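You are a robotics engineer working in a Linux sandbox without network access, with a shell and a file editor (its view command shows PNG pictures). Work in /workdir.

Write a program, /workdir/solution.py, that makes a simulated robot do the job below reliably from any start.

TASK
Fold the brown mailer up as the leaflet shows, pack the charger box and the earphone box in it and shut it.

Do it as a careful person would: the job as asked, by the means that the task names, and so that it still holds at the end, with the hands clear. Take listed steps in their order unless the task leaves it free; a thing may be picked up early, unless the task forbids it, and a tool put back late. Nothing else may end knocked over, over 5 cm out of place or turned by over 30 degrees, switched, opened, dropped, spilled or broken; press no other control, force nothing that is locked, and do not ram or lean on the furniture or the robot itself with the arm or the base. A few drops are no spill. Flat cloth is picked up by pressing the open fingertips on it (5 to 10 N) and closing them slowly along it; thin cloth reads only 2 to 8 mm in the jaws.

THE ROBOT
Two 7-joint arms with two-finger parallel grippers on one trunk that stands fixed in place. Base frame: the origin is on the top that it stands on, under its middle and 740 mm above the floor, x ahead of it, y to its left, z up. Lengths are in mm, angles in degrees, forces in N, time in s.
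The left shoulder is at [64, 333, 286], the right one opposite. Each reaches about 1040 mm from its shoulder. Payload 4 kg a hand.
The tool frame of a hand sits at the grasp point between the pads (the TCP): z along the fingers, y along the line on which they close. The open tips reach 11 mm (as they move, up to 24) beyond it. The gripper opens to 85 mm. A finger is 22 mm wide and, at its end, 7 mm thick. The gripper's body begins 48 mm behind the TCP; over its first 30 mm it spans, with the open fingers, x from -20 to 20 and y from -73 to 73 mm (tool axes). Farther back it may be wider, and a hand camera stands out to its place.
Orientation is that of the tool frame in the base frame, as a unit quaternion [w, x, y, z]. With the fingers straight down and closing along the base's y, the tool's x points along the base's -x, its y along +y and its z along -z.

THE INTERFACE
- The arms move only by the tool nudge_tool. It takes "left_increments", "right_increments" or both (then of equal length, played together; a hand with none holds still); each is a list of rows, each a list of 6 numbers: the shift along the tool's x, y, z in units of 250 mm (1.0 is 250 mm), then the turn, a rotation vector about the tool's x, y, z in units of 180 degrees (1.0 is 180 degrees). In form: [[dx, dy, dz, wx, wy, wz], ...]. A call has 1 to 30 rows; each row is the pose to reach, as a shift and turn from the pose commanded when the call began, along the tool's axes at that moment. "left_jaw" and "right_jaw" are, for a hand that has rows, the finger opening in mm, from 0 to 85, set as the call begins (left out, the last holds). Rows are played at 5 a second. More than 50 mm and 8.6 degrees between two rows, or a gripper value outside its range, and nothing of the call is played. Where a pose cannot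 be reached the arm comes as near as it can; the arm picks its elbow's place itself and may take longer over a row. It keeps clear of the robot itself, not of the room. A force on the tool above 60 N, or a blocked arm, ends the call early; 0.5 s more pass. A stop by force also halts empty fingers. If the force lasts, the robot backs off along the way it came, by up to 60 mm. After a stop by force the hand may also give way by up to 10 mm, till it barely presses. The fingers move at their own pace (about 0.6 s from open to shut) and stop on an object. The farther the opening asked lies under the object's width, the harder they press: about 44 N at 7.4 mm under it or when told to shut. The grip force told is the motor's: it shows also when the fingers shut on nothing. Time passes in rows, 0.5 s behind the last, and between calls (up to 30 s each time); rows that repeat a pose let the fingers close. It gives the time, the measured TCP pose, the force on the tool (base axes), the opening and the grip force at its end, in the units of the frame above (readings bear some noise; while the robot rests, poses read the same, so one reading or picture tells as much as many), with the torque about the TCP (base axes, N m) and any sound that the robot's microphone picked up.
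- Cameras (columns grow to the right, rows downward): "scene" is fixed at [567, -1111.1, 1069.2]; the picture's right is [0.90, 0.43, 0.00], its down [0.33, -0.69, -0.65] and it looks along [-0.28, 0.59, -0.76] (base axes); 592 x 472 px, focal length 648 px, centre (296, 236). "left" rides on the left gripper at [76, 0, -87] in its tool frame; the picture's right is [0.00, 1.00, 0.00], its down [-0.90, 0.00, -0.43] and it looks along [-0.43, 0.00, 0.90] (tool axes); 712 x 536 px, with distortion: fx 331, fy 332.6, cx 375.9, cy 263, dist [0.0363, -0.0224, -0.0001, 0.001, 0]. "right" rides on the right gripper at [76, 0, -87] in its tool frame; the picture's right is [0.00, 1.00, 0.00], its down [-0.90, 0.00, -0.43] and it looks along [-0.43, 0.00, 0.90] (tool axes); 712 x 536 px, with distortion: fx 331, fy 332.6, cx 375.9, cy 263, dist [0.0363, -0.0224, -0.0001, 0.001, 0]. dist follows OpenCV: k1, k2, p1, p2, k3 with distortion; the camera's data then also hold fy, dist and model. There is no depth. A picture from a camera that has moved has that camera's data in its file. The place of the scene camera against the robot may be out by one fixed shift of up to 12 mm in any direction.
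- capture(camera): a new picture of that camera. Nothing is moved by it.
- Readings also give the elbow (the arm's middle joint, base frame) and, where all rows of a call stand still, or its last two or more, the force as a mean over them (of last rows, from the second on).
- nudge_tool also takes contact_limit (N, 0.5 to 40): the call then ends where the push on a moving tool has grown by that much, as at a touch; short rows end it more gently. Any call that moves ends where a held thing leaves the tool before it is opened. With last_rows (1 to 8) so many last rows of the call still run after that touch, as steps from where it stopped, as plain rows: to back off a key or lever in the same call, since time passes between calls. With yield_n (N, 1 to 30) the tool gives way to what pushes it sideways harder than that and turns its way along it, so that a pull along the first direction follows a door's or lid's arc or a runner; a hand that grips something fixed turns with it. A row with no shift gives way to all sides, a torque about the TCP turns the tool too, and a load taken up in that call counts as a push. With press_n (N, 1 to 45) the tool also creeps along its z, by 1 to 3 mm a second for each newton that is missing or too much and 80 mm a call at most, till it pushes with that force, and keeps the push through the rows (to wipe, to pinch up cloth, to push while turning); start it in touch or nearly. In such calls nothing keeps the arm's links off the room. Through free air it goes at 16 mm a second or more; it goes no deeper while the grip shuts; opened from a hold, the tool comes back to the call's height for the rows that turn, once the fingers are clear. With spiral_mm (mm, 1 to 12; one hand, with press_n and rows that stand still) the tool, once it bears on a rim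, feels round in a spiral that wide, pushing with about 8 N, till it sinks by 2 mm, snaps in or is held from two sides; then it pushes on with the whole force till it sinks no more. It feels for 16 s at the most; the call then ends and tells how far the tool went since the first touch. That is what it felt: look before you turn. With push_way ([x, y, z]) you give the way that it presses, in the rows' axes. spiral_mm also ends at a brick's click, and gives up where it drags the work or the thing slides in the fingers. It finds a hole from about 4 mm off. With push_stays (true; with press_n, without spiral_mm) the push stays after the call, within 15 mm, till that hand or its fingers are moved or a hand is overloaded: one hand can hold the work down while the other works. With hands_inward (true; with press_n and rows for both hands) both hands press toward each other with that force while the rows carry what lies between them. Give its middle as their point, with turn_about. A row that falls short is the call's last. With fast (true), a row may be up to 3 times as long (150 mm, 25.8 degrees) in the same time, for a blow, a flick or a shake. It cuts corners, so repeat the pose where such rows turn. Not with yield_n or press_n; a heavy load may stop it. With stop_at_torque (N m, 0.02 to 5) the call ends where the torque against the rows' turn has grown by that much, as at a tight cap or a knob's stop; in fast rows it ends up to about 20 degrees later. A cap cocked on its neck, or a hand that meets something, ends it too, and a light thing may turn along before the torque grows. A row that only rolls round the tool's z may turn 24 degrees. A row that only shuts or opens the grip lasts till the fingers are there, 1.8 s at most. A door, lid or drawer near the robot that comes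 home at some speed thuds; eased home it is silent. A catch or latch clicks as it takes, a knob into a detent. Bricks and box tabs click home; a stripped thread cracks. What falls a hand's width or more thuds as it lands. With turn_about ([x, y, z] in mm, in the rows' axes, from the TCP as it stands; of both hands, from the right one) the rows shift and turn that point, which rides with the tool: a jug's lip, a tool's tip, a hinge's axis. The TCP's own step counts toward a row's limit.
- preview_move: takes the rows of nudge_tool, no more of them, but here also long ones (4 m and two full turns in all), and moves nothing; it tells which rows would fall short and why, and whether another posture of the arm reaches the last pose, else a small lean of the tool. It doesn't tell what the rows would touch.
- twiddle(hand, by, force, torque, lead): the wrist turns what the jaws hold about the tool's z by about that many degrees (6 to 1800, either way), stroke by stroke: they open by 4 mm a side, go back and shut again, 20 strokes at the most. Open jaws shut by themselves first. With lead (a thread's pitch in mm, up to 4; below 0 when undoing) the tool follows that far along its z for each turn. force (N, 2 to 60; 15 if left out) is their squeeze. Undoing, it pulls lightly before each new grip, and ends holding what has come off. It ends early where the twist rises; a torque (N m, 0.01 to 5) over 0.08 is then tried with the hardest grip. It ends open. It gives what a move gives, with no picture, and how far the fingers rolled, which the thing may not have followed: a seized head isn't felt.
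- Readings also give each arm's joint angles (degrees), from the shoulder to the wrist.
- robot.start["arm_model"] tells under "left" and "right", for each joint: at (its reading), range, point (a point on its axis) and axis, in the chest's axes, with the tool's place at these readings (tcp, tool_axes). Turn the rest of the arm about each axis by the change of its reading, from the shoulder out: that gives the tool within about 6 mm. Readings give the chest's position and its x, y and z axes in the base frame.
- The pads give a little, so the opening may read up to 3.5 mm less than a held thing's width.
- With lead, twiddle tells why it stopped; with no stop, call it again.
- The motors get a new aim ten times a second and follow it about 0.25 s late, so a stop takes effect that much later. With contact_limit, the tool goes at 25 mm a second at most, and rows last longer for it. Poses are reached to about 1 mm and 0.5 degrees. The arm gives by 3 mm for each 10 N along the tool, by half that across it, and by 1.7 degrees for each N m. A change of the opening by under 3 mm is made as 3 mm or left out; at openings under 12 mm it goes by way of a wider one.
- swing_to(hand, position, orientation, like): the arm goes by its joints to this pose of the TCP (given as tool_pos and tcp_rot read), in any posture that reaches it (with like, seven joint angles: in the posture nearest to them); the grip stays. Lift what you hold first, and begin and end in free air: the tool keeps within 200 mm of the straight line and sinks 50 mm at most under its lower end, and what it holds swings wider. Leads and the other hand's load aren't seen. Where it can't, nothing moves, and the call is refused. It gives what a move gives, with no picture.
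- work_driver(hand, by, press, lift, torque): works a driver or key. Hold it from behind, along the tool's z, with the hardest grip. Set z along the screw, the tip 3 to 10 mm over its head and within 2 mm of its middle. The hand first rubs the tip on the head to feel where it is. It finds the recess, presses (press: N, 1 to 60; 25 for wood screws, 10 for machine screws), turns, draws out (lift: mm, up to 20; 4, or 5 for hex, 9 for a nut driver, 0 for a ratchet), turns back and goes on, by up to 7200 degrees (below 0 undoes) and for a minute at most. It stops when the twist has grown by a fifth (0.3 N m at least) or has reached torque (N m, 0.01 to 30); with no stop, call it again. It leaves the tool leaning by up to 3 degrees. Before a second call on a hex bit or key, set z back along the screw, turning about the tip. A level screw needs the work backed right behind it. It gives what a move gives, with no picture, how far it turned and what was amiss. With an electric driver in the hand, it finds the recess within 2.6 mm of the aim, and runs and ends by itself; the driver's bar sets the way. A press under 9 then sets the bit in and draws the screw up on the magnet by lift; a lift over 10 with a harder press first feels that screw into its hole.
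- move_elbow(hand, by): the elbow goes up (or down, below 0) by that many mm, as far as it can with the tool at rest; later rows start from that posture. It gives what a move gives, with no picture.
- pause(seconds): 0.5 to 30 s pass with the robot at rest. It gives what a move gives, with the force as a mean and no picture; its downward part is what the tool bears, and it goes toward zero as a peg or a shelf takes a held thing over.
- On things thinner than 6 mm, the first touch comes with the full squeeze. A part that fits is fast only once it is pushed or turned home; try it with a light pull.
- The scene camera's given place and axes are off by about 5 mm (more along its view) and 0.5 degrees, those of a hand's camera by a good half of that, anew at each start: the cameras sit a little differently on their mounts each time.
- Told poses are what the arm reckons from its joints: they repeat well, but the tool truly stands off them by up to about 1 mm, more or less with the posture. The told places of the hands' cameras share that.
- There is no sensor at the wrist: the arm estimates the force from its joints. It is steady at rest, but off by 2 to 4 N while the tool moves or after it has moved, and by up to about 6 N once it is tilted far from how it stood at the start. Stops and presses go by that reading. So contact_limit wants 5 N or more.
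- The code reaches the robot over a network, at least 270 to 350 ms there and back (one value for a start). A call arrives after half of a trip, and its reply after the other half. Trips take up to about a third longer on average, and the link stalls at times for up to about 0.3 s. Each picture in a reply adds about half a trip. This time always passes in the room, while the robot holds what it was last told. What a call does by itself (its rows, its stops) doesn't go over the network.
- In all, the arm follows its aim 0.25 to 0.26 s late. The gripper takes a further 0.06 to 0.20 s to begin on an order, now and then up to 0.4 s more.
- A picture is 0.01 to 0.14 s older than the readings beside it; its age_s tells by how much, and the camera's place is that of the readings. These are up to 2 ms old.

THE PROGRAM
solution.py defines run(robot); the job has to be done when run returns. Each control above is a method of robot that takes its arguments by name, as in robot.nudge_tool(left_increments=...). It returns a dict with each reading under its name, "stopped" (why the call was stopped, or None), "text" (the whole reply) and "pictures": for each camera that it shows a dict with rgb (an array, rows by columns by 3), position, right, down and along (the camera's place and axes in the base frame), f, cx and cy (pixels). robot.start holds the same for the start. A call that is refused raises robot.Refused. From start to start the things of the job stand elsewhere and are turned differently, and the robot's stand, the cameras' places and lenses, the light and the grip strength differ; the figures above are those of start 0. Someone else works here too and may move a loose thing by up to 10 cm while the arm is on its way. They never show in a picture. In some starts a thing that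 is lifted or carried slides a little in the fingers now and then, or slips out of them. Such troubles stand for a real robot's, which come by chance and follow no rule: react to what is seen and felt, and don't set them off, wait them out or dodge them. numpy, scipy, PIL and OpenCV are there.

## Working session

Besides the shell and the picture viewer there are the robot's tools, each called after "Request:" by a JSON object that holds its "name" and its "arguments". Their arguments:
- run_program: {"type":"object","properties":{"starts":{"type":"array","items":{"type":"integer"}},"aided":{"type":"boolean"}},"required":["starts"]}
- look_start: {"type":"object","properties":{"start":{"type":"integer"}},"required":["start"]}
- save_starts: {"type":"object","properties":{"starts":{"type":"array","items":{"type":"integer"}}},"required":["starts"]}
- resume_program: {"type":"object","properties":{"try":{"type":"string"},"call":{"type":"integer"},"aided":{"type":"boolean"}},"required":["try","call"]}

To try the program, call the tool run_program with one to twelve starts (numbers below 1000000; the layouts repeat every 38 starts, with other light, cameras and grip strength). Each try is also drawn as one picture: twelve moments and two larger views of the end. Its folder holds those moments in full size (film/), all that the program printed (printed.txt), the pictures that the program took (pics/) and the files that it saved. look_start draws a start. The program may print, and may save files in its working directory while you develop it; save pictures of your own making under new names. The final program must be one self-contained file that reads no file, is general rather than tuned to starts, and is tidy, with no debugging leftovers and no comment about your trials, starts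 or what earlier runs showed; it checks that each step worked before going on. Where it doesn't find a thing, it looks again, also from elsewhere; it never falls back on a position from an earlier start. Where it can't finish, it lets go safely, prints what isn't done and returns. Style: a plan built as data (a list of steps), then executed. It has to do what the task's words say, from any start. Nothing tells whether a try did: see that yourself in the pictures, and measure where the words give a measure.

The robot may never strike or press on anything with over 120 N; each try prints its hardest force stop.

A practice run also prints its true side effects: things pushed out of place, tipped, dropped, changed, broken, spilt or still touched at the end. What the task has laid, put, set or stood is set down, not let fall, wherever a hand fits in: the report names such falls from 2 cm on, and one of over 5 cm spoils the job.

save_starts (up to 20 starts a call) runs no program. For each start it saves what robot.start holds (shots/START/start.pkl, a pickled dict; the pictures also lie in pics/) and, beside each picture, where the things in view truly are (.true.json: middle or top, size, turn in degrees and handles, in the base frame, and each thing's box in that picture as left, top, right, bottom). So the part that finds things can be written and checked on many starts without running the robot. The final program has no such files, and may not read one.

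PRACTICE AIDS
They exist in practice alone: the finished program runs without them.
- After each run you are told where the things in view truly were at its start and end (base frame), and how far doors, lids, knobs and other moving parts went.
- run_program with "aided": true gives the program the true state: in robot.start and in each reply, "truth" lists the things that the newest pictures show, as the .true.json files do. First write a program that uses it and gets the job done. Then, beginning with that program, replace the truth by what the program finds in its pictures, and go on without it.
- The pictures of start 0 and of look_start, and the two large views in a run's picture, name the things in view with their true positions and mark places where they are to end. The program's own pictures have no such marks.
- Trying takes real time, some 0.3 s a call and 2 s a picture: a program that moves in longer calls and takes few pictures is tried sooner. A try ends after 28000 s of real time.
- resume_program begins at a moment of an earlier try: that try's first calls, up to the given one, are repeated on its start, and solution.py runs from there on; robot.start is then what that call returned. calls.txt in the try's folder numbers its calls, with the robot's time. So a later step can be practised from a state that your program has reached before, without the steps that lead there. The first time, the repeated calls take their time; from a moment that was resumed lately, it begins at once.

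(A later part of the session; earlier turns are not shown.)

```bash
cd /workdir; cat src/p4_planner.py
```

```text
# ---------------------------------------------------------------- where and how to work

AMPLE = 30.0                # room beyond this counts for little
ENOUGH = 8.0                # with this much room a step is done where the mailer lies
MOVE_COST, GRIP_COST = 700.0, 400.0
GRID_AXES = np.arange(80, 681, 40.0), np.arange(-720, 721, 40.0), np.arange(-180, 180, 15.0)
GRID = np.stack(np.meshgrid(*GRID_AXES, indexing="ij"), -1).reshape(-1, 3)
GRID_SHAPE = tuple(len(axis) for axis in GRID_AXES)
FLOOR_CORNERS = PANELS["floor"].outline * [0.8, 0.8, 1]


def in_chunks(function, items, size):
    parts = [function(items[k:k + size]) for k in range(0, max(len(items), 1), size)]
    return np.concatenate(parts)


def lying_room(scene, places, points):
    """The room that card with these edge points has at each place."""
    raised = points[points[:, 2] > 8]

    def room(some):
        gaps = [scene.room_gap(to_base(some[:, None], points)).min(-1) - 12,
                scene.inset(to_base(some[:, None], FLOOR_CORNERS)).min(-1)]
        upright = to_base(some[:, None], raised)
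        return np.min(gaps + [rod_gap(upright, a, b).min(-1, initial=999) - r - 8
                              for a, b, r in STAND[:5]], 0)
    return in_chunks(room, places, 2000)


def swept_card(step):
    """Edge points of the card on its way through a step."""
    states = [{name: angle + share * (step.after[name] - angle)
               for name, angle in step.before.items()} for share in (0, 0.2, 0.6, 1)]
    return thinned(np.concatenate([card_points(folds) for folds in states]), 24)


def best_ways(scene, step, places, held=None):
    """For each place: room, working hand, way and hold.  A hold already taken is favoured."""
    def best(some):
        found = np.zeros((len(some), 4))
        found[:, 0] = -99
        for index, hand in enumerate(HANDS):
            work, work_room, twist = scene.reach(hand, placed(some[:, None, None], step.samples))
            work_room = np.where(np.ptp(twist, axis=-1) < 180, work_room.min(-1), -99)
            rows = np.flatnonzero(work_room.max(-1) > -10)
            holds = placed(some[rows, None, None], step.stances)
            hold, hold_room, _ = scene.reach(OTHER[hand], holds)
            hold_room = np.minimum(hold_room, scene.inset(holds[..., :3]) - 12).min(-1)
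            rooms = np.broadcast_arrays(work_room[rows, :, None], hold_room[:, None], step.fits)
            room = np.minimum(np.min(rooms, 0), AMPLE)
            bonus = 0.02 * np.minimum(rooms, 70).sum(0) - step.awkward
            if held is not None and held[0] == OTHER[hand]:
                bonus = bonus + 12 * ((norm(step.holds - held[1]) < 1) & (room > ENOUGH))
            room, bonus = (part.reshape(len(rows), step.fits.size) for part in (room, bonus))
            top = np.argsort(-room - bonus, -1)[:, :12 if len(places) > 1 else 200]
            ways, takes = np.unravel_index(top, step.fits.shape)
            line = np.arange(len(rows))[:, None]
            apart = mutual_gap(work[rows[:, None], ways], hold[line, takes, :1]).min(-1)
            merit = np.minimum(room[line, top], step.gain * (apart - ARMS_APART)) + bonus[line, top]
            pick = line[:, 0], merit.argmax(-1)
            better = merit[pick] > found[rows, 0]
            found[rows[better]] = stack(merit[pick], index, ways[pick], takes[pick])[better]
        return found

    found = np.zeros((len(places), 4))
    swept = swept_card(step)
    found[:, 0] = np.minimum(lying_room(scene, places, swept[swept[:, 2] > 8]), 99)
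    if step.slides:
        slid = to_base(places[:, None], FLOOR_CORNERS - [0, step.slides, 0])
        found[:, 0] = np.minimum(found[:, 0], scene.inset(slid).min(-1))
    rows = np.flatnonzero(found[:, 0] > -10)
    lying = found[rows, 0]
    found[rows] = in_chunks(best, places[rows], 60)
    found[rows, 0] = np.minimum(found[rows, 0], 2 * lying + 6)
    return found


def cost_of(room):
    return np.where(room > 0, 0.6 * np.maximum(AMPLE - room, 0) ** 2, np.inf)


def within_reach(scene):
    spans = np.array([norm(GRID[:, :2] - SHOULDER[hand][:2]) for hand in HANDS])
    return (spans.max(0) < 900) & (spans.min(0) > 150) & (scene.inset(GRID * [1, 1, 0]) > 45)


def outlook(scene, steps):
    """For each step and each place of the grid, what it costs to do it there and go on."""
    rows = np.flatnonzero(within_reach(scene))
    costs, onward = {}, np.zeros(len(GRID))
    for step in reversed(steps):
        cost = np.full(len(GRID), np.inf)
        cost[rows] = cost_of(step.rooms(scene, GRID[rows]))
        costs[step.name] = cost + onward
        onward = np.minimum(costs[step.name], min(costs[step.name].min() + MOVE_COST, 1e5))
    return costs


def handles(folds):
    """The grips by which the mailer can be drawn over the table: (hand, pose) each."""
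    names = ["front wall"] if folds["front wall"] > 40 else ["flap"] if folds["flap"] > 40 else []
    return [(hand, grip) for name in names for hand in HANDS
            for grip in grips_on(name, (0,), (-24, 0, 24))]


def drag_room(scene, hand, grip, places, points):
    _, room, twist = scene.reach(hand, placed(places, grip))
    return np.minimum(room, lying_room(scene, places, points) + 5), twist


def between(start, end, step=20.0, turn=6.0):
    count = int(max(norm(end[:2] - start[:2]) / step, abs(end[2] - start[2]) / turn)) + 1
    return np.linspace(start, end, count + 1)


def plan_drag(scene, costs):
    """The legs, (hand, grip, places) each, that take the mailer to the best place in reach."""
    grips, points = handles(scene.folds), card_points(scene.folds)
    rows = np.flatnonzero(scene.inset(GRID * [1, 1, 0]) > 45)
    lying = lying_room(scene, GRID[rows], points)
    rows, lying = rows[lying > 0], lying[lying > 0]
    count, places = len(rows), GRID[rows]
    index = np.full(len(GRID), -1)
    index[rows] = np.arange(count)
    index = np.pad(index.reshape(GRID_SHAPE), ((1, 1), (1, 1), (0, 0)), constant_values=-1)
    pairs = np.concatenate([stack(index, np.roll(index, shift, (0, 1, 2))).reshape(-1, 2)
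                            for shift in itertools.product((-1, 0, 1), repeat=3) if any(shift)])
    a, b = pairs[pairs.min(1) >= 0].astype(int).T
    length = lambda p, q: np.hypot(norm(p[..., :2] - q[..., :2]), 1.5 * wrap(p[..., 2] - q[..., 2]))
    source, first = count * (len(grips) + 1), length(places, scene.mailer)
    edges = []
    for layer, (hand, grip) in enumerate(grips, 1):
        _, room, twist = scene.reach(hand, placed(places, grip))
        worry = 0.4 * (1 + (np.maximum(AMPLE - np.minimum(room, lying), 0) / 12) ** 2)
        good = (room[a] > 3) & (room[b] > 3) & (np.abs(twist[a] - twist[b]) < 60)
        nodes, free = layer * count + np.arange(count), np.flatnonzero(room > 3)
        edges += [stack(nodes[a], nodes[b], length(places[a], places[b]) * worry[b])[good],
                  stack(nodes, np.arange(count), 1.0)[free],
                  stack(np.arange(count), nodes, GRIP_COST + 150 * worry)[free]]
        _, here, twist_here = scene.reach(hand, placed(scene.mailer[None], grip))
        if here[0] > 0:
            near = free[(first[free] < 75) & (np.abs(twist[free] - twist_here) < 60)]
            edges.append(stack(source, nodes[near], first[near] + cost_of(here[0]) + 1))
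    edges = np.concatenate(edges) if edges else np.zeros((0, 3))
    graph = coo_matrix((edges[:, 2], edges[:, :2].astype(int).T), (source + 1, source + 1))
    distance, previous = dijkstra(graph.tocsr(), indices=source, return_predecessors=True)
    total = distance[:count] + costs[rows]
    if not np.isfinite(total).any():
        raise Halt("there is no place within reach at which to go on")
    chain = [int(total.argmin())]
    while previous[chain[0]] != source:
        chain.insert(0, previous[chain[0]])
    legs, start = [], scene.mailer
    for layer, nodes in itertools.groupby(chain, lambda node: node // count):
        if layer:
            way = np.array([start] + [places[node % count] for node in nodes])
            way[:, 2] = np.unwrap(way[:, 2], period=360)
            legs.append((*grips[layer - 1], straightened(scene, *grips[layer - 1], way, points)))
            start = way[-1]
    return legs


def straightened(scene, hand, grip, way, points):
    """The way with its corners cut wherever that leaves as much room."""
    rooms = drag_room(scene, hand, grip, way, points)[0]
    kept = [0]
    while kept[-1] < len(way) - 1:
        for end in range(len(way) - 1, kept[-1], -1):
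            room, twist = drag_room(scene, hand, grip, between(way[kept[-1]], way[end]), points)
            if (room.min() > min(rooms[kept[-1]:end + 1].min() - 2, 20)
                    and np.abs(np.diff(twist)).max() < 60):
                break
        kept.append(end)
    return np.concatenate([between(way[i], way[j])[1:] for i, j in zip(kept, kept[1:])])


SHOVES = stack(*np.meshgrid(*2 * [np.arange(-150, 151, 30.0)]), 0).reshape(-1, 3)
SHOVERS = with_jaw(shifted(holds_at([(0, 70)], [(0, 0), (0, 90)] + [(14, way) for way in range(0, 360, 45)]),
                           z=4), 0)


def plan_shove(scene, step):
    """What it costs to get room for a step by sliding the flat blank, and the stroke for it."""
    shares = np.linspace(0, 2, 9)[:, None, None]
    lying = lying_room(scene, (scene.mailer + shares * SHOVES).reshape(-1, 3), card_points(scene.folds))
    clear = np.cumprod(lying.reshape(len(shares), -1) >= min(lying[0], 0) - 1, 0)
    length = norm(SHOVES)
    costs = cost_of(step.rooms(scene, scene.mailer + SHOVES)) + length + 200 * (length > 0)
    best = np.where(clear[4], costs, np.inf).argmin()
    if not clear[4, best] or np.isinf(costs[best]):
        return np.inf, np.zeros(3)
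    return costs[best], SHOVES[best] * (2 if clear[8, best] and length[best] < 90 else 1)


def rest_poses(scene, hand, start):
    """Poses high up round the arm's base, as far round as the arm can swing from that start."""
    way = np.arange(-120, 121, 20.0)
    x, y, _ = SHOULDER[hand]
    poses = np.array([pose(x + out * cos(way), y + out * sin(way), z, way + yaw, jaw=start[JAW])
                      for out, z in ((300, 400), (380, 300), (270, 230)) for yaw in (-80, 0, 80)])
    bars = np.cumsum(scene.reach(hand, poses)[1].max(0) < -30)
    here = np.abs(way - way_from_base(hand, start)).argmin()
    return poses[:, np.abs(bars - bars[here]) <= 1].reshape(-1, 7)


def air_room(scene, hand, poses, other, load=None):
    """The room at poses in free air, and the last joint; other holds the other arm's balls."""
    balls, room, twist = scene.reach(hand, poses)
    gaps = [room, poses[:, Z] - 4, mutual_gap(balls, other) - ARMS_APART]
    low, radii = balls[:, :IN_HAND], RADII[:IN_HAND]
    if load is not None:
        held = poses[:, None, :3] + load @ hand_axes(poses)
        gaps += [(gap - LOAD_RADIUS - 8).min(-1) for gap in (
            held[..., 2], scene.room_gap(held), *(rod_gap(held, a, b) - r for a, b, r in STAND))]
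        low, radii = np.concatenate([low, held], 1), np.r_[radii, [LOAD_RADIUS] * len(load)]
    if scene.mailer is not None:
        gaps.append((card_gap(to_local(scene.mailer, low), scene.folds) - radii).min(-1) - 8)
    gaps += [(scene.box_gap(low, name) - radii).min(-1) - 5 for name in scene.boxes]
    return np.min(gaps, 0), twist


POSE_SCALE = np.array([1, 1, 1, 1.5, 4, 4, 0])


def plan_route(scene, hand, start, goal, other, load=None):
    """A dense path through free air, or None.  It is sought among poses strewn about."""
    ends = with_jaw(np.array([start, unwound(hand, goal)]), max(start[JAW], goal[JAW]))
    end_rooms = air_room(scene, hand, ends, other, load)[0]
    chance = np.random.default_rng(0)

    def spare(poses, margin):
        room, twist = air_room(scene, hand, poses, other, load)
        near = norm((poses[:, None] - ends) * POSE_SCALE) * margin / 200 + end_rooms - 3
        return room - np.minimum(near.min(-1), margin), twist

    def passes(a, b, margin):
        room, twist = spare(np.r_[[a], dense([a, b], 18, 8)], margin)
        return room.min() >= 0 and np.abs(np.diff(twist)).max() < 90

    def search(margin, count):
        share = np.clip(chance.uniform(-0.6, 1.6, (count, 1)), 0, 1)
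        sizes = chance.choice([0.25, 0.5, 1, 2], (count, 3))[:, [0, 0, 0, 1, 2, 2, 2]]
        scatter = sizes * [80, 80, 60, 30, 10, 10, 0]
        nodes = ends[0] + share * (ends[1] - ends[0]) + scatter * (
            chance.normal(size=(count, 7)) + np.eye(7)[Z])
        nodes = np.r_[nodes, rest_poses(scene, hand, ends[0])]
        nodes = nodes[(spare(nodes, margin)[0] > 2) & (norm(nodes[:, LEAN_X:JAW]) < 45)]
        nodes = np.r_[ends, nodes]
        costs = norm((nodes[:, None] - nodes) * POSE_SCALE) ** 1.6
        tried = {}
        for _ in range(500):
            previous = dijkstra(costs, indices=1, return_predecessors=True)[1]
            chain = [0]
            while previous[chain[-1]] >= 0:
                chain.append(previous[chain[-1]])
            if chain[-1] != 1:
                return None
            for edge in zip(chain, chain[1:]):
                if edge not in tried:
                    tried[edge] = passes(*nodes[list(edge)], margin)
                    costs[edge[::-1]] *= tried[edge]
            if all(tried[edge] for edge in zip(chain, chain[1:])):
                return nodes[chain]

    for margin, count in ((30, 250), (14, 500), (4, 1200)):
        keys = ends if passes(*ends, margin) else search(margin, count)
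        if keys is not None:
            kept = [0]
            while kept[-1] < len(keys) - 1:
                kept.append(next(k for k in range(len(keys) - 1, 0, -1) if k == kept[-1] + 1
                                 or passes(keys[kept[-1]], keys[k], margin)))
            return with_jaw(dense(keys[kept]), goal[JAW])
    return None


def grip_room(scene, hand, name, grips, places=None):
    """The room that a hand has to take a box by these grips, where it lies or at those places."""
    places = scene.boxes[name] if places is None else places[:, None]
    poses = placed(places, grips)
    balls, room, _ = scene.reach(hand, poses)
    room = np.minimum(room, scene.reach(hand, shifted(poses, z=70))[1])
    low = balls[..., :IN_HAND, :]
    gaps = [room] + [(scene.box_gap(low, other) - RADII[:IN_HAND]).min(-1) + 4
                     for other in scene.boxes if other != name]
    raised = [panel for panel, outline in outlines(scene.folds).items() if outline[:, 2].max() > 8]
    if raised:
        gaps.append(hand_gap(to_local(scene.mailer, low), scene.folds, raised))
    return np.min(gaps, 0)


def packing_room(scene, hand, name):
    """The room that a hand has for each packing grip, from either end of a box."""
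    return grip_room(scene, hand, name, Pack.grips, scene.boxes[name] + [[0, 0, 0], [0, 0, 180]])


def footprint(step, place):
    """Points on the table that the card or the fingers may pass over in a step."""
    tips = step.samples.reshape(-1, 7)[:, :3]
    ring = 35 * stack(cos(np.arange(0, 360, 60)), sin(np.arange(0, 360, 60)), 0)
    points = np.r_[swept_card(step), (tips[tips[:, Z] < 45][:, None] + ring).reshape(-1, 3)]
    return to_base(place, thinned(points[points[:, 2] < 45] * [1, 1, 0], 24))


def trail(folds, places):
    """Points on the table that the card passes over as it is drawn along."""
    points = card_points(folds)
    swept = to_base(places[:, None], points[points[:, 2] < 45] * [1, 1, 0])
    return thinned(swept.reshape(-1, 3), 16)


def ground_needed(scene, steps, costs):
    """Points on the table that the card is likely to pass over in these steps."""
    scene, ground = replace(scene), []
    for step in steps:
        scene.folds = step.before
        if handles(scene.folds) and step.rooms(replace(scene, boxes={}), scene.mailer[None])[0] < ENOUGH:
            places = GRID[[costs[step.name].argmin()]]
            with suppress(Halt):
                places = np.concatenate([leg[2] for leg in plan_drag(scene, costs[step.name])])
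            ground.append(trail(scene.folds, places))
            scene.mailer = places[-1]
        ground.append(footprint(step, scene.mailer))
    return thinned(np.concatenate(ground), 24)


def plan_parking(scene, name, ground, packer=None):
    """Choices of (hand, grip, place) that take a box off that ground, the best first.

    If the hand that is to pack it is given, the place is for that hand, before the mailer.
    """
    spots = GRID[(GRID[:, 2] % 30 == 0) & (scene.inset(GRID * [1, 1, 0]) > 70)]
    others = [place[None, :2] for other, place in scene.boxes.items() if other != name]
    apart = in_chunks(lambda some: norm(some[:, None, :2] - ground[:, :2]).min(-1), spots, 500) - 56
    for other in others:
        apart = np.minimum(apart, 2 * (norm(spots[:, :2] - other) - 125))
    spots, apart = spots[apart > 10], apart[apart > 10]
    far = 0.05 * norm(spots[:, :2] - scene.boxes[name][:2])
    if packer:
        far = norm(to_local(scene.mailer, spots)[:, :2] - [0, -150])
    awkward = norm(BOX_GRIPS[:, [X, LEAN_X, LEAN_Y]] * [0.3, 0.1, 1.0])
    found = []
    for hand in HANDS:
        ease = np.minimum(grip_room(scene, hand, name, BOX_GRIPS), AMPLE) - awkward
        later = np.max([grip_room(scene, packer or hand, name, Pack.grips[:1], spots + [0, 0, turn])
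                        for turn in (0, 180)], (0, 2))
        for index in [k for k in np.argsort(-ease)[:6] if ease[k] + awkward[k] > -4]:
            level = BOX_GRIPS[index] * LEVEL
            room = np.minimum(grip_room(scene, hand, name, level[None], spots)[:, 0], later)
            merit = (3 * ease[index] + 3 * np.minimum(room, AMPLE) + np.minimum(apart, 130) - far
                     - 9999 * (room < ENOUGH))
            found += [(merit[k], hand, BOX_GRIPS[index], spots[k]) for k in np.argsort(-merit)[:2]]
    return [choice[1:] for choice in sorted(found, key=lambda choice: -choice[0]) if choice[0] > -5000]


LENS, LENS_TILT = np.array([76.0, 0.0, 111.0]), 25.5        # a hand's camera, along the hand's axes
STANCES = np.array([pose(0, 0, 0, yaw, lean, toward) for yaw in range(0, 360, 30)
                    for lean in (0, 15, 30) for toward in range(0, 360 if lean else 1, 45)])


def plan_views(scene, hand, start, other, targets, unlike=()):
    """Poses from which a hand's camera sees these groups of points, the best first."""
    poses = np.tile(with_jaw(STANCES, start[JAW]), (3, 1))
    distance = np.repeat([220, 290, 390], len(STANCES))[:, None]
    poses[:, :3] = targets[0].mean(0) + (
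        (distance * [sin(10), 0, cos(10)] - LENS)[:, None] @ hand_axes(poses))[:, 0]
    poses = np.r_[[start], poses]
    room, twist = air_room(scene, hand, poses, other)
    room[0] = AMPLE
    poses[:, YAW] = way_from_base(hand, poses) - twist + wrap(
        poses[:, YAW] - way_from_base(hand, poses) + twist)
    poses, room = poses[room > 12], room[room > 12]
    axes = hand_axes(poses)
    eyes = (poses[:, :3] + LENS @ axes)[:, None]
    merit = 0.004 * np.minimum(room, AMPLE) - 0.0006 * norm((poses - start) * POSE_SCALE)
    merit[0] += 0.08
    for earlier in unlike:
        merit -= np.maximum(1 - np.abs(wrap(poses[:, YAW] - earlier[YAW])) / 100, 0)
    blocks = np.r_[np.c_[other, RADII], [(*(a + share * (b - a)), r) for a, b, r in STAND
                                         for share in np.linspace(0, 1, 5)]]
    for points in targets:
        rays = points - eyes
        length = norm(rays)
        rays /= length[..., None]
        x, side, up = np.moveaxis(rays @ axes.swapaxes(1, 2), -1, 0)
        ahead, high = turned(stack(-up, x), LENS_TILT).transpose(2, 0, 1)
        seen = (np.abs(high - 0.35 * ahead) < 0.39 * ahead) & (np.abs(side) < 0.95 * ahead)
        centres = blocks[:, :3] - eyes
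        along = np.clip(rays @ centres.swapaxes(1, 2), 0, length[..., None])
        seen &= (norm(centres)[:, None] ** 2 - along ** 2 > blocks[:, 3] ** 2).all(-1)
        if scene.mailer is not None:
            seen &= ~behind_card(to_local(scene.mailer, points - 5 * rays),
                                 to_local(scene.mailer, eyes), scene.folds)
        merit += (seen * np.sqrt(250 / np.maximum(length, 200))).mean(-1)
    return poses[np.argsort(-merit)]
```

```bash
cd /workdir; cat src/p5_vision.py
```

```text
# ---------------------------------------------------------------- seeing

CAMERAS = ("scene", *HANDS)
FLAW_SPREAD = {"scene": np.array([8, 8, 10, 0.5, 0.5, 0.5]),       # how far cameras may sit off
               **dict.fromkeys(HANDS, np.array([2.5, 2.5, 3.5, 0.3, 0.3, 0.3]))}
ROUND = np.arange(0.0, 360.0, 30.0)
FINGER_LINKS = [(k, k + 1) for k in (0, 1, 2, 3, 5, 6, 7, 8)] + [(3, 8), (4, 9)]


def blurred(image, sigma):
    return cv2.GaussianBlur(image, (0, 0), sigma)


def ramp(values, low, high):
    return np.clip(2 * (values - low) / (high - low) - 1, -1, 1)


def looked_up(image, pixels, how=cv2.INTER_LINEAR):
    """The image's values at those pixels, and zero outside it."""
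    count = pixels.size // 2
    spots = np.resize(np.float32(pixels.clip(-9, 9999)), (count // 1000 + 1, 1000, 2))
    values = cv2.remap(image, spots, None, how).reshape(-1, *image.shape[2:])
    return values[:count].reshape(pixels.shape[:-1] + image.shape[2:])


def robot_balls(reading, poses):
    """Balls, (x, y, z, radius) each, that fill the outline of the whole robot."""
    rods = [(np.r_[a, r], np.r_[b, r]) for a, b, r in STAND]
    for hand in HANDS:
        balls = np.c_[hand_balls(poses[hand]), RADII[:IN_HAND]]
        elbow = np.r_[reading[hand + "_elbow"], 58]
        rods += [(balls[a], balls[b]) for a, b in FINGER_LINKS] + [(ball, ball) for ball in balls]
        rods += [(balls[-1], elbow), (elbow, np.r_[SHOULDER[hand], 58])]
    return np.concatenate([np.linspace(a, b, int(3 * norm(b - a) / a[3]) + 1) for a, b in rods])


class View:
    """A picture, with its camera's place and how far each pixel sees past the robot."""

    def __init__(self, camera, picture, balls, flaws):
        self.camera, self.flaws = camera, flaws
        self.position = np.array(picture["position"], float)
        self.axes = np.array([picture[axis] for axis in ("right", "down", "along")], float)
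        self.focal = np.array([picture["f"], picture.get("fy", picture["f"])])
        self.centre = np.array([picture["cx"], picture["cy"]])
        self.dist = picture.get("dist", np.zeros(5))
        self.rgb = np.asarray(picture["rgb"], np.float32) + 2
        self.free = np.full(self.rgb.shape[:2], 9999, np.float32)
        self.hide(balls)

    def hide(self, balls):
        """Count what lies behind these balls as unseen."""
        offsets = balls[:, :3] - self.position
        distance = norm(offsets)
        rows = np.flatnonzero((distance > 1.25 * balls[:, 3]) & (offsets @ self.axes[2] > 0.3 * distance))
        rows = rows[np.argsort(-distance[rows])]
        rims = stack(cos(ROUND), sin(ROUND)) @ np.linalg.svd(offsets[rows, None])[2][:, 1:]
        rims = self.project(balls[rows, None, :3] + balls[rows, None, 3:] * rims)[0]
        free = np.full_like(self.free, 9999)
        for rim, near in zip(np.int32(rims.clip(-3000, 3000)), (distance - balls[:, 3])[rows]):
            cv2.fillConvexPoly(free, rim, float(near))
        self.free = np.minimum(self.free, free)

    def project(self, points):
        """The pixels at which points show, and their distances."""
        flaw = self.flaws[self.camera]
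        axes = self.axes.T @ cv2.Rodrigues(np.radians(flaw[3:]))[0]
        p = (points - self.position) @ axes - flaw[:3]
        x, y = np.moveaxis(p[..., :2] / np.maximum(p[..., 2:], 1.0), -1, 0)
        k1, k2, p1, p2, k3 = self.dist
        r = np.minimum(x * x + y * y, 2.3)
        gain = 1 + r * (k1 + r * (k2 + r * k3)) + 2 * (p1 * y + p2 * x).clip(-0.01, 0.01)
        return self.centre + self.focal * stack(x * gain + p2 * r, y * gain + p1 * r), norm(p)

    def shows(self, points):
        pixels, distance = self.project(points)
        return pixels, looked_up(self.free, pixels, cv2.INTER_NEAREST) > distance

    def develop(self, grey):
        """Work out what each pixel looks like, given the camera's colour for plain grey."""
        rgb = self.rgb / grey
        red, green, blue = np.moveaxis(np.log(blurred(rgb, 1.5)), -1, 0)
        slope = np.hypot(*np.gradient(np.log(blurred(rgb.mean(-1), 1.0) + 15)))
        brown = ramp(red - green, 0.04, 0.11)
        teal = ramp(green - red, 0.1, 0.3)
        printed = ramp(blurred(np.float32(slope > 0.02), 3.0), 0.1, 0.6)
        self.looks = {
            "brown": brown, "teal": teal, "grey": ramp((red + green) / 2 - blue, 0.07, 0.02),
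            "not brown": -brown, "printed white": np.minimum(printed, -np.maximum(brown, teal))}
        self.warmth = blurred(rgb @ np.float32([2, -1, -1]), 1.0) / 65
        self.shade = 2 * np.log(blurred(rgb, 0.8) + 15)


def plain_grey(views):
    """A camera's colour for the table: the least yellow of what lies round the robot."""
    ground = stack(*np.meshgrid(np.arange(-200, 500, 6), np.arange(-500, 500, 6)), 0)
    colours = []
    for view in views:
        pixels, shown = view.shows(ground)
        colours.append(looked_up(blurred(view.rgb, 2.5), pixels[shown]))
    colours = np.log(np.concatenate(colours).clip(1))
    colours = colours[colours[:, 1] > np.percentile(colours[:, 1], 40)]
    tints = colours - colours[:, 1:2]
    yellow = tints[:, 0] / 2 - tints[:, 2]
    return np.float32(np.exp(np.median(tints[yellow <= np.percentile(yellow, 35)], 0)))


def evidence(views, look, points):
    """How much points have that look in the views that show them, from -1 to 1."""
    total, count = 0.0, 0.3
    for view in views:
        pixels, shown = view.shows(points)
        total, count = total + shown * looked_up(view.looks[look], pixels), count + shown
    return np.float32(total / count)


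def search(views, look, inside, outside, centre, reach, turns, step):
    """Places round a centre, and how well a thing with that look inside alone fits each."""
    points = np.r_[inside, outside]
    weights = np.r_[np.ones(len(inside)) / len(inside), -np.ones(len(outside)) / len(outside)]
    half, margin = int(reach / step), int(norm(points[:, :2]).max() / step) + 1
    count = 2 * half + 1
    line = step * np.arange(-half - margin, half + margin + 1)
    x, y = np.meshgrid(centre[0] + line, centre[1] + line, indexing="ij")
    layers = {z: evidence(views, look, stack(x, y, z)) for z in set(points[:, 2])}
    scores = np.zeros((len(turns), count, count), np.float32)
    for score, turn in zip(scores, turns):
        cells = np.round(turned(points, turn) / step).astype(int) + margin
        for (i, j), z, weight in zip(cells, points[:, 2], np.float32(weights)):
            score += weight * layers[z][i:i + count, j:j + count]
    kept = np.s_[margin:-margin, margin:-margin]
    best = scores.argmax(0)
    return stack(x[kept], y[kept], np.asarray(turns)[best]).reshape(-1, 3), scores.max(0).ravel()


def along_sides(corners, spacing):
    """Points along a polygon's sides, and each side's direction."""
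    points, ways = [], []
    for a, b in zip(corners, np.roll(corners, -1, 0)):
        count = int(np.ceil(norm(b - a) / spacing))
        points += [a + (b - a) * (k + 0.5) / count for k in range(count)]
        ways += [(b - a) / norm(b - a) for _ in range(count)]
    return np.array(points), np.array(ways)


def rectangle(half, z):
    return np.array([(x * half[0], y * half[1], z) for x, y in ((1, 1), (-1, 1), (-1, -1), (1, -1))])


def lattice(half, counts, z):
    x, y = np.meshgrid(*(np.linspace(-h, h, n) for h, n in zip(half, counts)))
    return stack(x.ravel(), y.ravel(), z)


class Solid:
    """The edges of a stiff thing's faces.  Its state is its place."""
    gain, slack = 1.0, 0.6      # how much a step in brightness counts, and how true its edges lie

    def __init__(self, faces, spacing):
        rows = [(*point, *way, *np.cross(face[1] - face[0], face[2] - face[1]))
                for face in faces for point, way in zip(*along_sides(face, spacing))]
        self.points, self.ways, self.normals = np.split(np.array(rows), 3, 1)

    def frame(self, place):
        return to_base(place * [0, 0, 1], np.eye(3)), place * [1, 1, 0]

    def edges(self, state):
        axes, origin = self.frame(state)
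        return self.points @ axes + origin, self.ways @ axes

    def sight(self, state, eye):
        """Which edge points an eye sees; none is known to stand against a plain ground."""
        axes, origin = self.frame(state)
        facing = (((eye - origin) @ axes.T - self.points) * self.normals).sum(-1) > 0
        return facing, np.zeros(self.points.shape)


class Held(Solid):
    """A box in a hand.  Its state is the grip: the hand's pose in the box's frame."""

    def __init__(self, name, hand_pose):
        super().__init__(box_faces(name), 6)
        self.hand_pose = hand_pose

    def frame(self, grip):
        axes = hand_axes(grip).T @ hand_axes(self.hand_pose)
        return axes, self.hand_pose[:3] - grip[:3] @ axes


def box_faces(name):
    top, foot = (rectangle(BOXES[name] / 2, z) for z in (BOXES[name][2], 0))
    return [top] + [np.array([top[k], top[k - 1], foot[k - 1], foot[k]]) for k in range(4)]


class Card:
    """The edges of both faces of the mailer.  Its state is its place and its folds."""
    gain, slack = 0.5, 1.4

    def __init__(self):
        rows = []
        for index, (name, panel) in enumerate(PANELS.items()):
            for point, way in zip(*along_sides(panel.outline, 9)):
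                out = np.cross(way, UP)
                out *= np.sign(out @ (point - panel.outline.mean(0)))
                across = [k for k, (other, next_to) in enumerate(PANELS.items())
                          if other != name and next_to.gap(point + 0.6 * out) < 0.1 - CARD / 2]
                joined = [max(k, index) for k in across if name == PANELS[NAMES[k]].parent
                          or panel.parent == NAMES[k]]
                if joined or not across:
                    rows += [(index, max(joined, default=0), face, *point, *way, *out)
                             for face in (1, -1)]
        rows = np.array(rows)
        self.panel, self.crease, self.face = rows[:, :3].astype(int).T
        self.points, self.ways, self.outs = np.split(rows[:, 3:], 3, 1)

    def local(self, state):
        """In the mailer's frame: the points, and each one's panel's rotation."""
        frames = list(panel_frames(dict(zip(NAMES, state[3:]))).values())[1:]
        matrices, shifts = (np.array(part)[self.panel] for part in zip(*frames))
        mitre = np.tan(np.radians(state[3:].clip(-100, 100) / 2))[self.crease, None]
        points = self.points + CARD / 2 * self.face[:, None] * (UP - mitre * self.outs)
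        return np.einsum("nij,nj->ni", matrices, points) + shifts, matrices

    def edges(self, state):
        points, matrices = self.local(state)
        ways = np.einsum("nij,nj->ni", matrices, self.ways)
        return to_base(state[:3], points), to_base(state[:3] * [0, 0, 1], ways)

    def sight(self, state, eye):
        """Which contours an eye sees and, for those on the whole card's rim, the way out."""
        points, matrices = self.local(state)
        eye, folds = to_local(state[:3], eye), dict(zip(NAMES, state[3:]))
        rays = np.einsum("nij,ni->nj", matrices, eye - points)
        faces, cuts = self.face * rays[:, 2] > 0, (rays * self.outs).sum(-1) > 0
        seen = np.where(self.crease, faces & (self.face * state[3:][self.crease] < -25), faces != cuts)
        out = np.cross(rays, self.ways)
        out *= np.sign((out * (self.outs + self.face[:, None] * UP)).sum(-1, keepdims=True))
        out = np.einsum("nij,nj->ni", matrices, out / np.maximum(norm(out), 1e-6)[:, None])
        beside, rim = points + 1.6 * out, np.zeros(len(points), bool)
        seen[seen] = ~behind_card(beside[seen], eye, folds)
        rim[seen] = ~behind_card(4 * beside[seen] - 3 * eye, eye, folds)
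        return seen, to_base(state[:3] * [0, 0, 1], out * rim[:, None])


NAMES = list(PANELS)
MAILER = Card()
PROFILE = np.linspace(-1, 1, 25)


def matches(view, shape, state, reach):
    """Where a view shows the shape's edges, within that reach of where they are expected.

    Gives the edge points looked for, the pixels found, their normals, the pixels a mm and
    how clear each is.  On the card's rim, only an edge at which the brown ends will do.
    """
    points, ways = shape.edges(state)
    seen, outward = shape.sight(state, view.position)
    pixels, distance = view.project(points)
    along, out = (view.project(points + step)[0] - pixels for step in (ways, outward))
    scale = view.focal[0] / distance
    normals = turned(along, 90) / np.maximum(norm(along), 1e-6)[:, None]
    normals[(normals * out).sum(-1) < 0] *= -1
    width = np.clip(reach * scale, 3, 48)[:, None]
    ends = pixels[:, None] + (width * [-1.1, 0, 1.1])[..., None] * normals[:, None]
    seen &= (looked_up(view.free, ends, cv2.INTER_NEAREST) > distance[:, None]).all(-1)
    rows = np.flatnonzero(seen & (norm(along) > 0.3 * scale))
    pixels, normals, along, width, rim = (
        part[rows] for part in (pixels, normals, along, width, outward.any(-1)))
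    line = pixels[:, None] + (width * PROFILE)[..., None] * normals[:, None]
    half = np.maximum(width / 12, 1.2)[..., None] * normals[:, None]

    def beside(image, offset):
        return np.mean([np.atleast_3d(looked_up(image, line + by * along[:, None] + offset))
                        for by in (-3, -1, 1, 3)], 0)
    edge, weight = shape.gain * norm(beside(view.shade, -half) - beside(view.shade, half)), 1.0
    if rim.any():
        edge += rim[:, None] * (beside(view.warmth, -half) - beside(view.warmth, half))[..., 0]
        within, beyond = (beside(view.looks["brown"], by * half)[:, 1:-1, 0] for by in (-3, 3))
        weight = np.where(rim[:, None], (1 + within) * (1 - beyond) / 4, 1)
    peaks = (edge[:, 1:-1] >= edge[:, :-2]) & (edge[:, 1:-1] >= edge[:, 2:])
    worth = peaks * weight * edge[:, 1:-1] * np.exp(-PROFILE[1:-1] ** 2)
    top, each = worth.argmax(-1) + 1, np.arange(len(rows))
    before, peak, after = (edge[each, top + k] for k in (-1, 0, 1))
    fine = np.clip((after - before) / np.maximum(4 * peak - 2 * (before + after), 1e-6), -1, 1)
    found = line[each, top] + fine[:, None] * width / 12 * normals
    return rows, found, normals, scale[rows], (ramp(worth.max(-1), 0.05, 0.16) + 1) / 2


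@dataclass
class Fit:
    state: np.ndarray
    doubt: np.ndarray       # the standard error of each figure of the state
    met: np.ndarray         # how well each edge point that was looked for was found, from 0 to 1
    lead: float = 0.0       # by how much its score beats that of any other reading

    def share(self):
        return self.met.sum() / (len(self.met) + 2)

    def score(self):
        return (self.met - 0.42).sum()


def align(views, shape, guess, spread, reaches, cameras=()):
    """Fit a shape's state to the edges in the views; those cameras' flaws are fitted too."""
    free, flaws = np.flatnonzero(spread), views[0].flaws
    scales = np.concatenate([spread[free], *(FLAW_SPREAD[camera] for camera in cameras)])
    figures = np.concatenate([0 * free, *(flaws[camera] for camera in cameras)]) / scales

    def state_of(figures):
        change, state = figures * scales, guess.astype(float)
        state[free] += change[:len(free)]
        flaws.update(zip(cameras, change[len(free):].reshape(-1, 6)))
        return state

    def misses(figures):
        points = shape.edges(state_of(figures))[0]
        return np.concatenate([((view.project(points[rows])[0] - found) * normals).sum(-1)
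                               for view, (rows, found, normals, *_) in zip(views, seen)])

    for reach in reaches:
        seen = [matches(view, shape, state_of(figures), reach) for view in views]
        *_, scale, clarity = (np.concatenate(part) for part in zip(*seen))
        noise = np.hypot(0.4, max(shape.slack, reach / 5) * scale)
        miss = misses(figures) / noise
        slopes = np.array([(misses(figures + 0.01 * unit) / noise - miss) / 0.01
                           for unit in np.eye(len(figures))])
        change = np.zeros(len(figures))
        for _ in range(6):
            agree = clarity / (1 + ((miss + change @ slopes) / 2) ** 2) ** 2
            weighted = slopes * agree / 6
            stiffness = weighted @ slopes.T + np.eye(len(figures))
            change = -np.linalg.solve(stiffness, weighted @ miss + figures)
        figures = figures + change
    doubt = np.zeros(len(guess))
    doubt[free] = (np.sqrt(np.diag(np.linalg.inv(stiffness))) * scales)[:len(free)]
    return Fit(state_of(figures), doubt, agree)


def board(half, heights):
    """Points on the leaflet's board."""
    points = np.array([(x, 0, z) for z in heights for x in np.multiply(half, LEAFLET[0])], float)
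    points[:, 1] = points[:, 2] * np.tan(np.radians(LEAFLET_RAKE)) - LEAFLET[1]
    return points


def find_table(views):
    inside, outside = (along_sides(rectangle(TABLE + by, 0), 45)[0] for by in (-22, 22))
    places, scores = search(views, "grey", np.r_[inside, lattice(TABLE - 90, (16, 8), 0)], outside,
                            (0, 0), 640, np.arange(-90, 90, 2.0), 12)
    bases = np.array([SHOULDER[hand] for hand in HANDS])
    scores[(np.abs(to_local(places[:, None], bases)[..., :2]) > TABLE + 30).any((1, 2))] = -9
    fit = align(views, Solid([rectangle(TABLE, 0)], 25), places[scores.argmax()],
                np.array([15, 15, 1.5]), (25, 14, 8))
    return fit.state if fit.share() > 0.25 and fit.doubt[:2].max() < 12 else None


def find_leaflet(views, table):
    """The table, turned so that the leaflet stands toward its +y edge, and the leaflet."""
    columns, rows = np.array([-0.64, 0, 0.64]), np.array([42, 120, 196])      # of its drawings
    drawings = board(np.r_[columns - 0.08, columns + 0.08], np.r_[rows - 9, rows + 9])
    paper = np.r_[board((-0.95, -0.32, 0.32, 0.95), np.r_[rows, 84, 160]), board(columns, (84, 160))]
    shape = Solid([board((-1, 1), (0, LEAFLET[2]))[[0, 1, 3, 2]]], 12)
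    found = []
    for side in (table, table + [0, 0, 180]):
        middle = to_base(side, np.array([0, 230.0, 0]))
        places, scores = search(views, "grey", paper, drawings, middle, 560,
                                side[2] + np.arange(-33, 34, 3.0), 7)
        scores[(np.abs(to_local(side, places)[:, :2] - [0, 230]) > [560, 90]).any(-1)] = -9
        fit = align(views, shape, places[scores.argmax()], np.array([8, 8, 2]), (12, 8, 5))
        found.append((scores.max() + fit.share(), side, fit.state))
    merit, side, place = max(found, key=lambda choice: choice[0])
    return (side, place) if merit > 1.05 else (table, None)


def card_patches(folds, spacing):
    """For each panel, points all over it."""
    flat = stack(*np.meshgrid(np.arange(-230, 231, spacing), np.arange(-119, 286, spacing)), CARD / 2)
    frames = panel_frames(folds)
    return [flat[panel.gap(flat) <= -CARD / 2] @ frames[name][0].T + frames[name][1]
            for name, panel in PANELS.items()]


def find_card(views, folds, centre, reach, turns):
    """The place at which the mailer, so folded, covers the most that is brown."""
    points = np.concatenate(card_patches(folds, 19))
    points[:, 2] = 2 + 12 * np.round(points[:, 2] / 12)
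    places, scores = search(views, "brown", points, points[:0], centre, reach, turns, 6)
    return places[scores.argmax()] if scores.max() > 0.25 else None


def fold_spreads(folds, loose):
    """How far each fold may be off; what lies flat or is locked in a rolled side stays so."""
    spreads = {name: 12.0 if name in loose else 4.0 * (outline[:, 2].max() > 8)
               for name, outline in outlines(folds).items()}
    for side in SIDES:
        if folds[f"{side} outer wall"] > 78:
            locked = ("front ear", "back ear", "wall top", "inner wall", "outer wall")
            spreads.update({f"{side} {part}": 0.0 for part in locked})
            spreads[f"{side} outer wall"] = 12.0 * (f"{side} outer wall" in loose)
    if "lid" not in loose:
        spreads["lid"] /= 3
    return list(spreads.values())


def fit_card(views, place, folds, loose=()):
    """The mailer as the views show it near that place; the loose panels may be well off."""
    return align(views, MAILER, np.r_[place, list(folds.values())],
                 np.r_[6, 6, 2.5, fold_spreads(folds, loose)], (16, 11, 7, 5, 4))


def folds_of(fit):
    return dict(zip(NAMES, fit.state[3:]))


def read_card(views, place, folds, guesses):
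    """The best fit for these guesses at the folds; the first is the likeliest."""
    fits = [fit_card(views, place, {**folds, **guess}, guess) for guess in guesses]
    scores = np.array([fit.score() + 4 * (fit is fits[0]) for fit in fits])
    best = fits[scores.argmax()]
    rivals = [np.abs(fit.state - best.state)[3:].max() > 15 for fit in fits]
    return replace(best, lead=scores.max() - scores[rivals].max(initial=-999))


BOX_STARTS = [(0, 0), (0, -20), (0, 20), (-18, 0), (18, 0), (0, 90)]     # shift along it, turn


def find_packed(views, name, mailer, others):
    """The place of a box in the tray, beside those others, in the mailer's frame, or None."""
    top = lattice(BOXES[name][:2] / 2 - 3, (9, 5), BOXES[name][2] + CARD)
    places, scores = search(views, "not brown", top, top[:0], mailer, 90, np.arange(0, 180, 10.0), 4)
    places = np.c_[to_local(mailer, places)[:, :2], places[:, 2] - mailer[2]]
    scores[(np.abs(to_base(places[:, None], top)[..., :2]) > TRAY[:2]).any((1, 2))] = -9
    for other in others:
        scores[norm(places[:, :2] - other[:2]) < 48] = -9
    log('   packed', name, places[scores.argmax()], '%.2f' % scores.max())
    return places[scores.argmax()] if scores.max() > 0.25 else None


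def find_box(views, name, centre, reach, allowed):
    """The place of a box that lies flat on the table, or None."""
    half, top = BOXES[name][:2] / 2, BOXES[name][2]
    look = "teal" if name == "earphone box" else "printed white"
    inside = np.r_[lattice(half - 7, (7, 4), top), lattice(half - 7, (5, 3), 0)]
    places, scores = search(views, look, inside, along_sides(rectangle(half + 26, top / 2), 30)[0],
                            centre, reach, np.arange(0, 180, 10.0), 4)
    scores[~allowed(places)] = -9
    shape, fits = Solid(box_faces(name), 6), []
    for _ in range(3):
        place, score = places[scores.argmax()], scores.max()
        scores[norm(places[:, :2] - place[:2]) < 45] = -9
        for along, turn in BOX_STARTS * bool(score > 0.2):
            guess = place + np.r_[along * cos(place[2]), along * sin(place[2]), turn]
            fit = align(views, shape, guess, np.array([10, 10, 15]), (12, 10, 7, 5, 3))
            fits.append((fit.share() + 0.3 * score, fit))
            if fit.share() > 0.8:
                break
    merit, fit = max(fits, key=lambda choice: choice[0], default=(0, None))
    log('   box', name, np.round([100*f[0] for f in fits]), fit and round(fit.share(), 2), fit and fit.doubt)
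    return fit.state if merit > 0.85 else None


class Eyes:
    """Takes pictures, and keeps what has been learnt about the cameras."""

    def __init__(self, arms):
        self.arms = arms
        self.flaws = {camera: np.zeros(6) for camera in CAMERAS}
        self.greys = {}

    def views_of(self, reply):
        balls = robot_balls(self.arms.reading, {hand: self.arms.measured(hand) for hand in HANDS})
        return [View(camera, picture, balls, self.flaws) for camera, picture in reply["pictures"].items()]

    def capture(self, *cameras):
        return [view for camera in cameras
                for view in self.views_of(self.arms.robot.capture(camera=camera))]

    def balance(self, views):
        self.greys = {camera: plain_grey([view for view in views if view.camera == camera])
                      for camera in CAMERAS}

    def developed(self, views, scene):
        for view in views:
            view.develop(self.greys[view.camera])
        if scene.leaflet is not None:
            hide(views, to_base(scene.leaflet, board(np.linspace(-1, 1, 22), range(0, 266, 17))), 16)
        return views


def hide(views, points, radius):
    for view in views:
        view.hide(np.c_[points, np.full(len(points), radius)])


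def hide_card(views, scene):
    """Count what lies behind the raised panels as unseen."""
    points = np.concatenate(card_patches(scene.folds, 7))
    hide(views, to_base(scene.mailer, points[points[:, 2] > 22]), 5)
```

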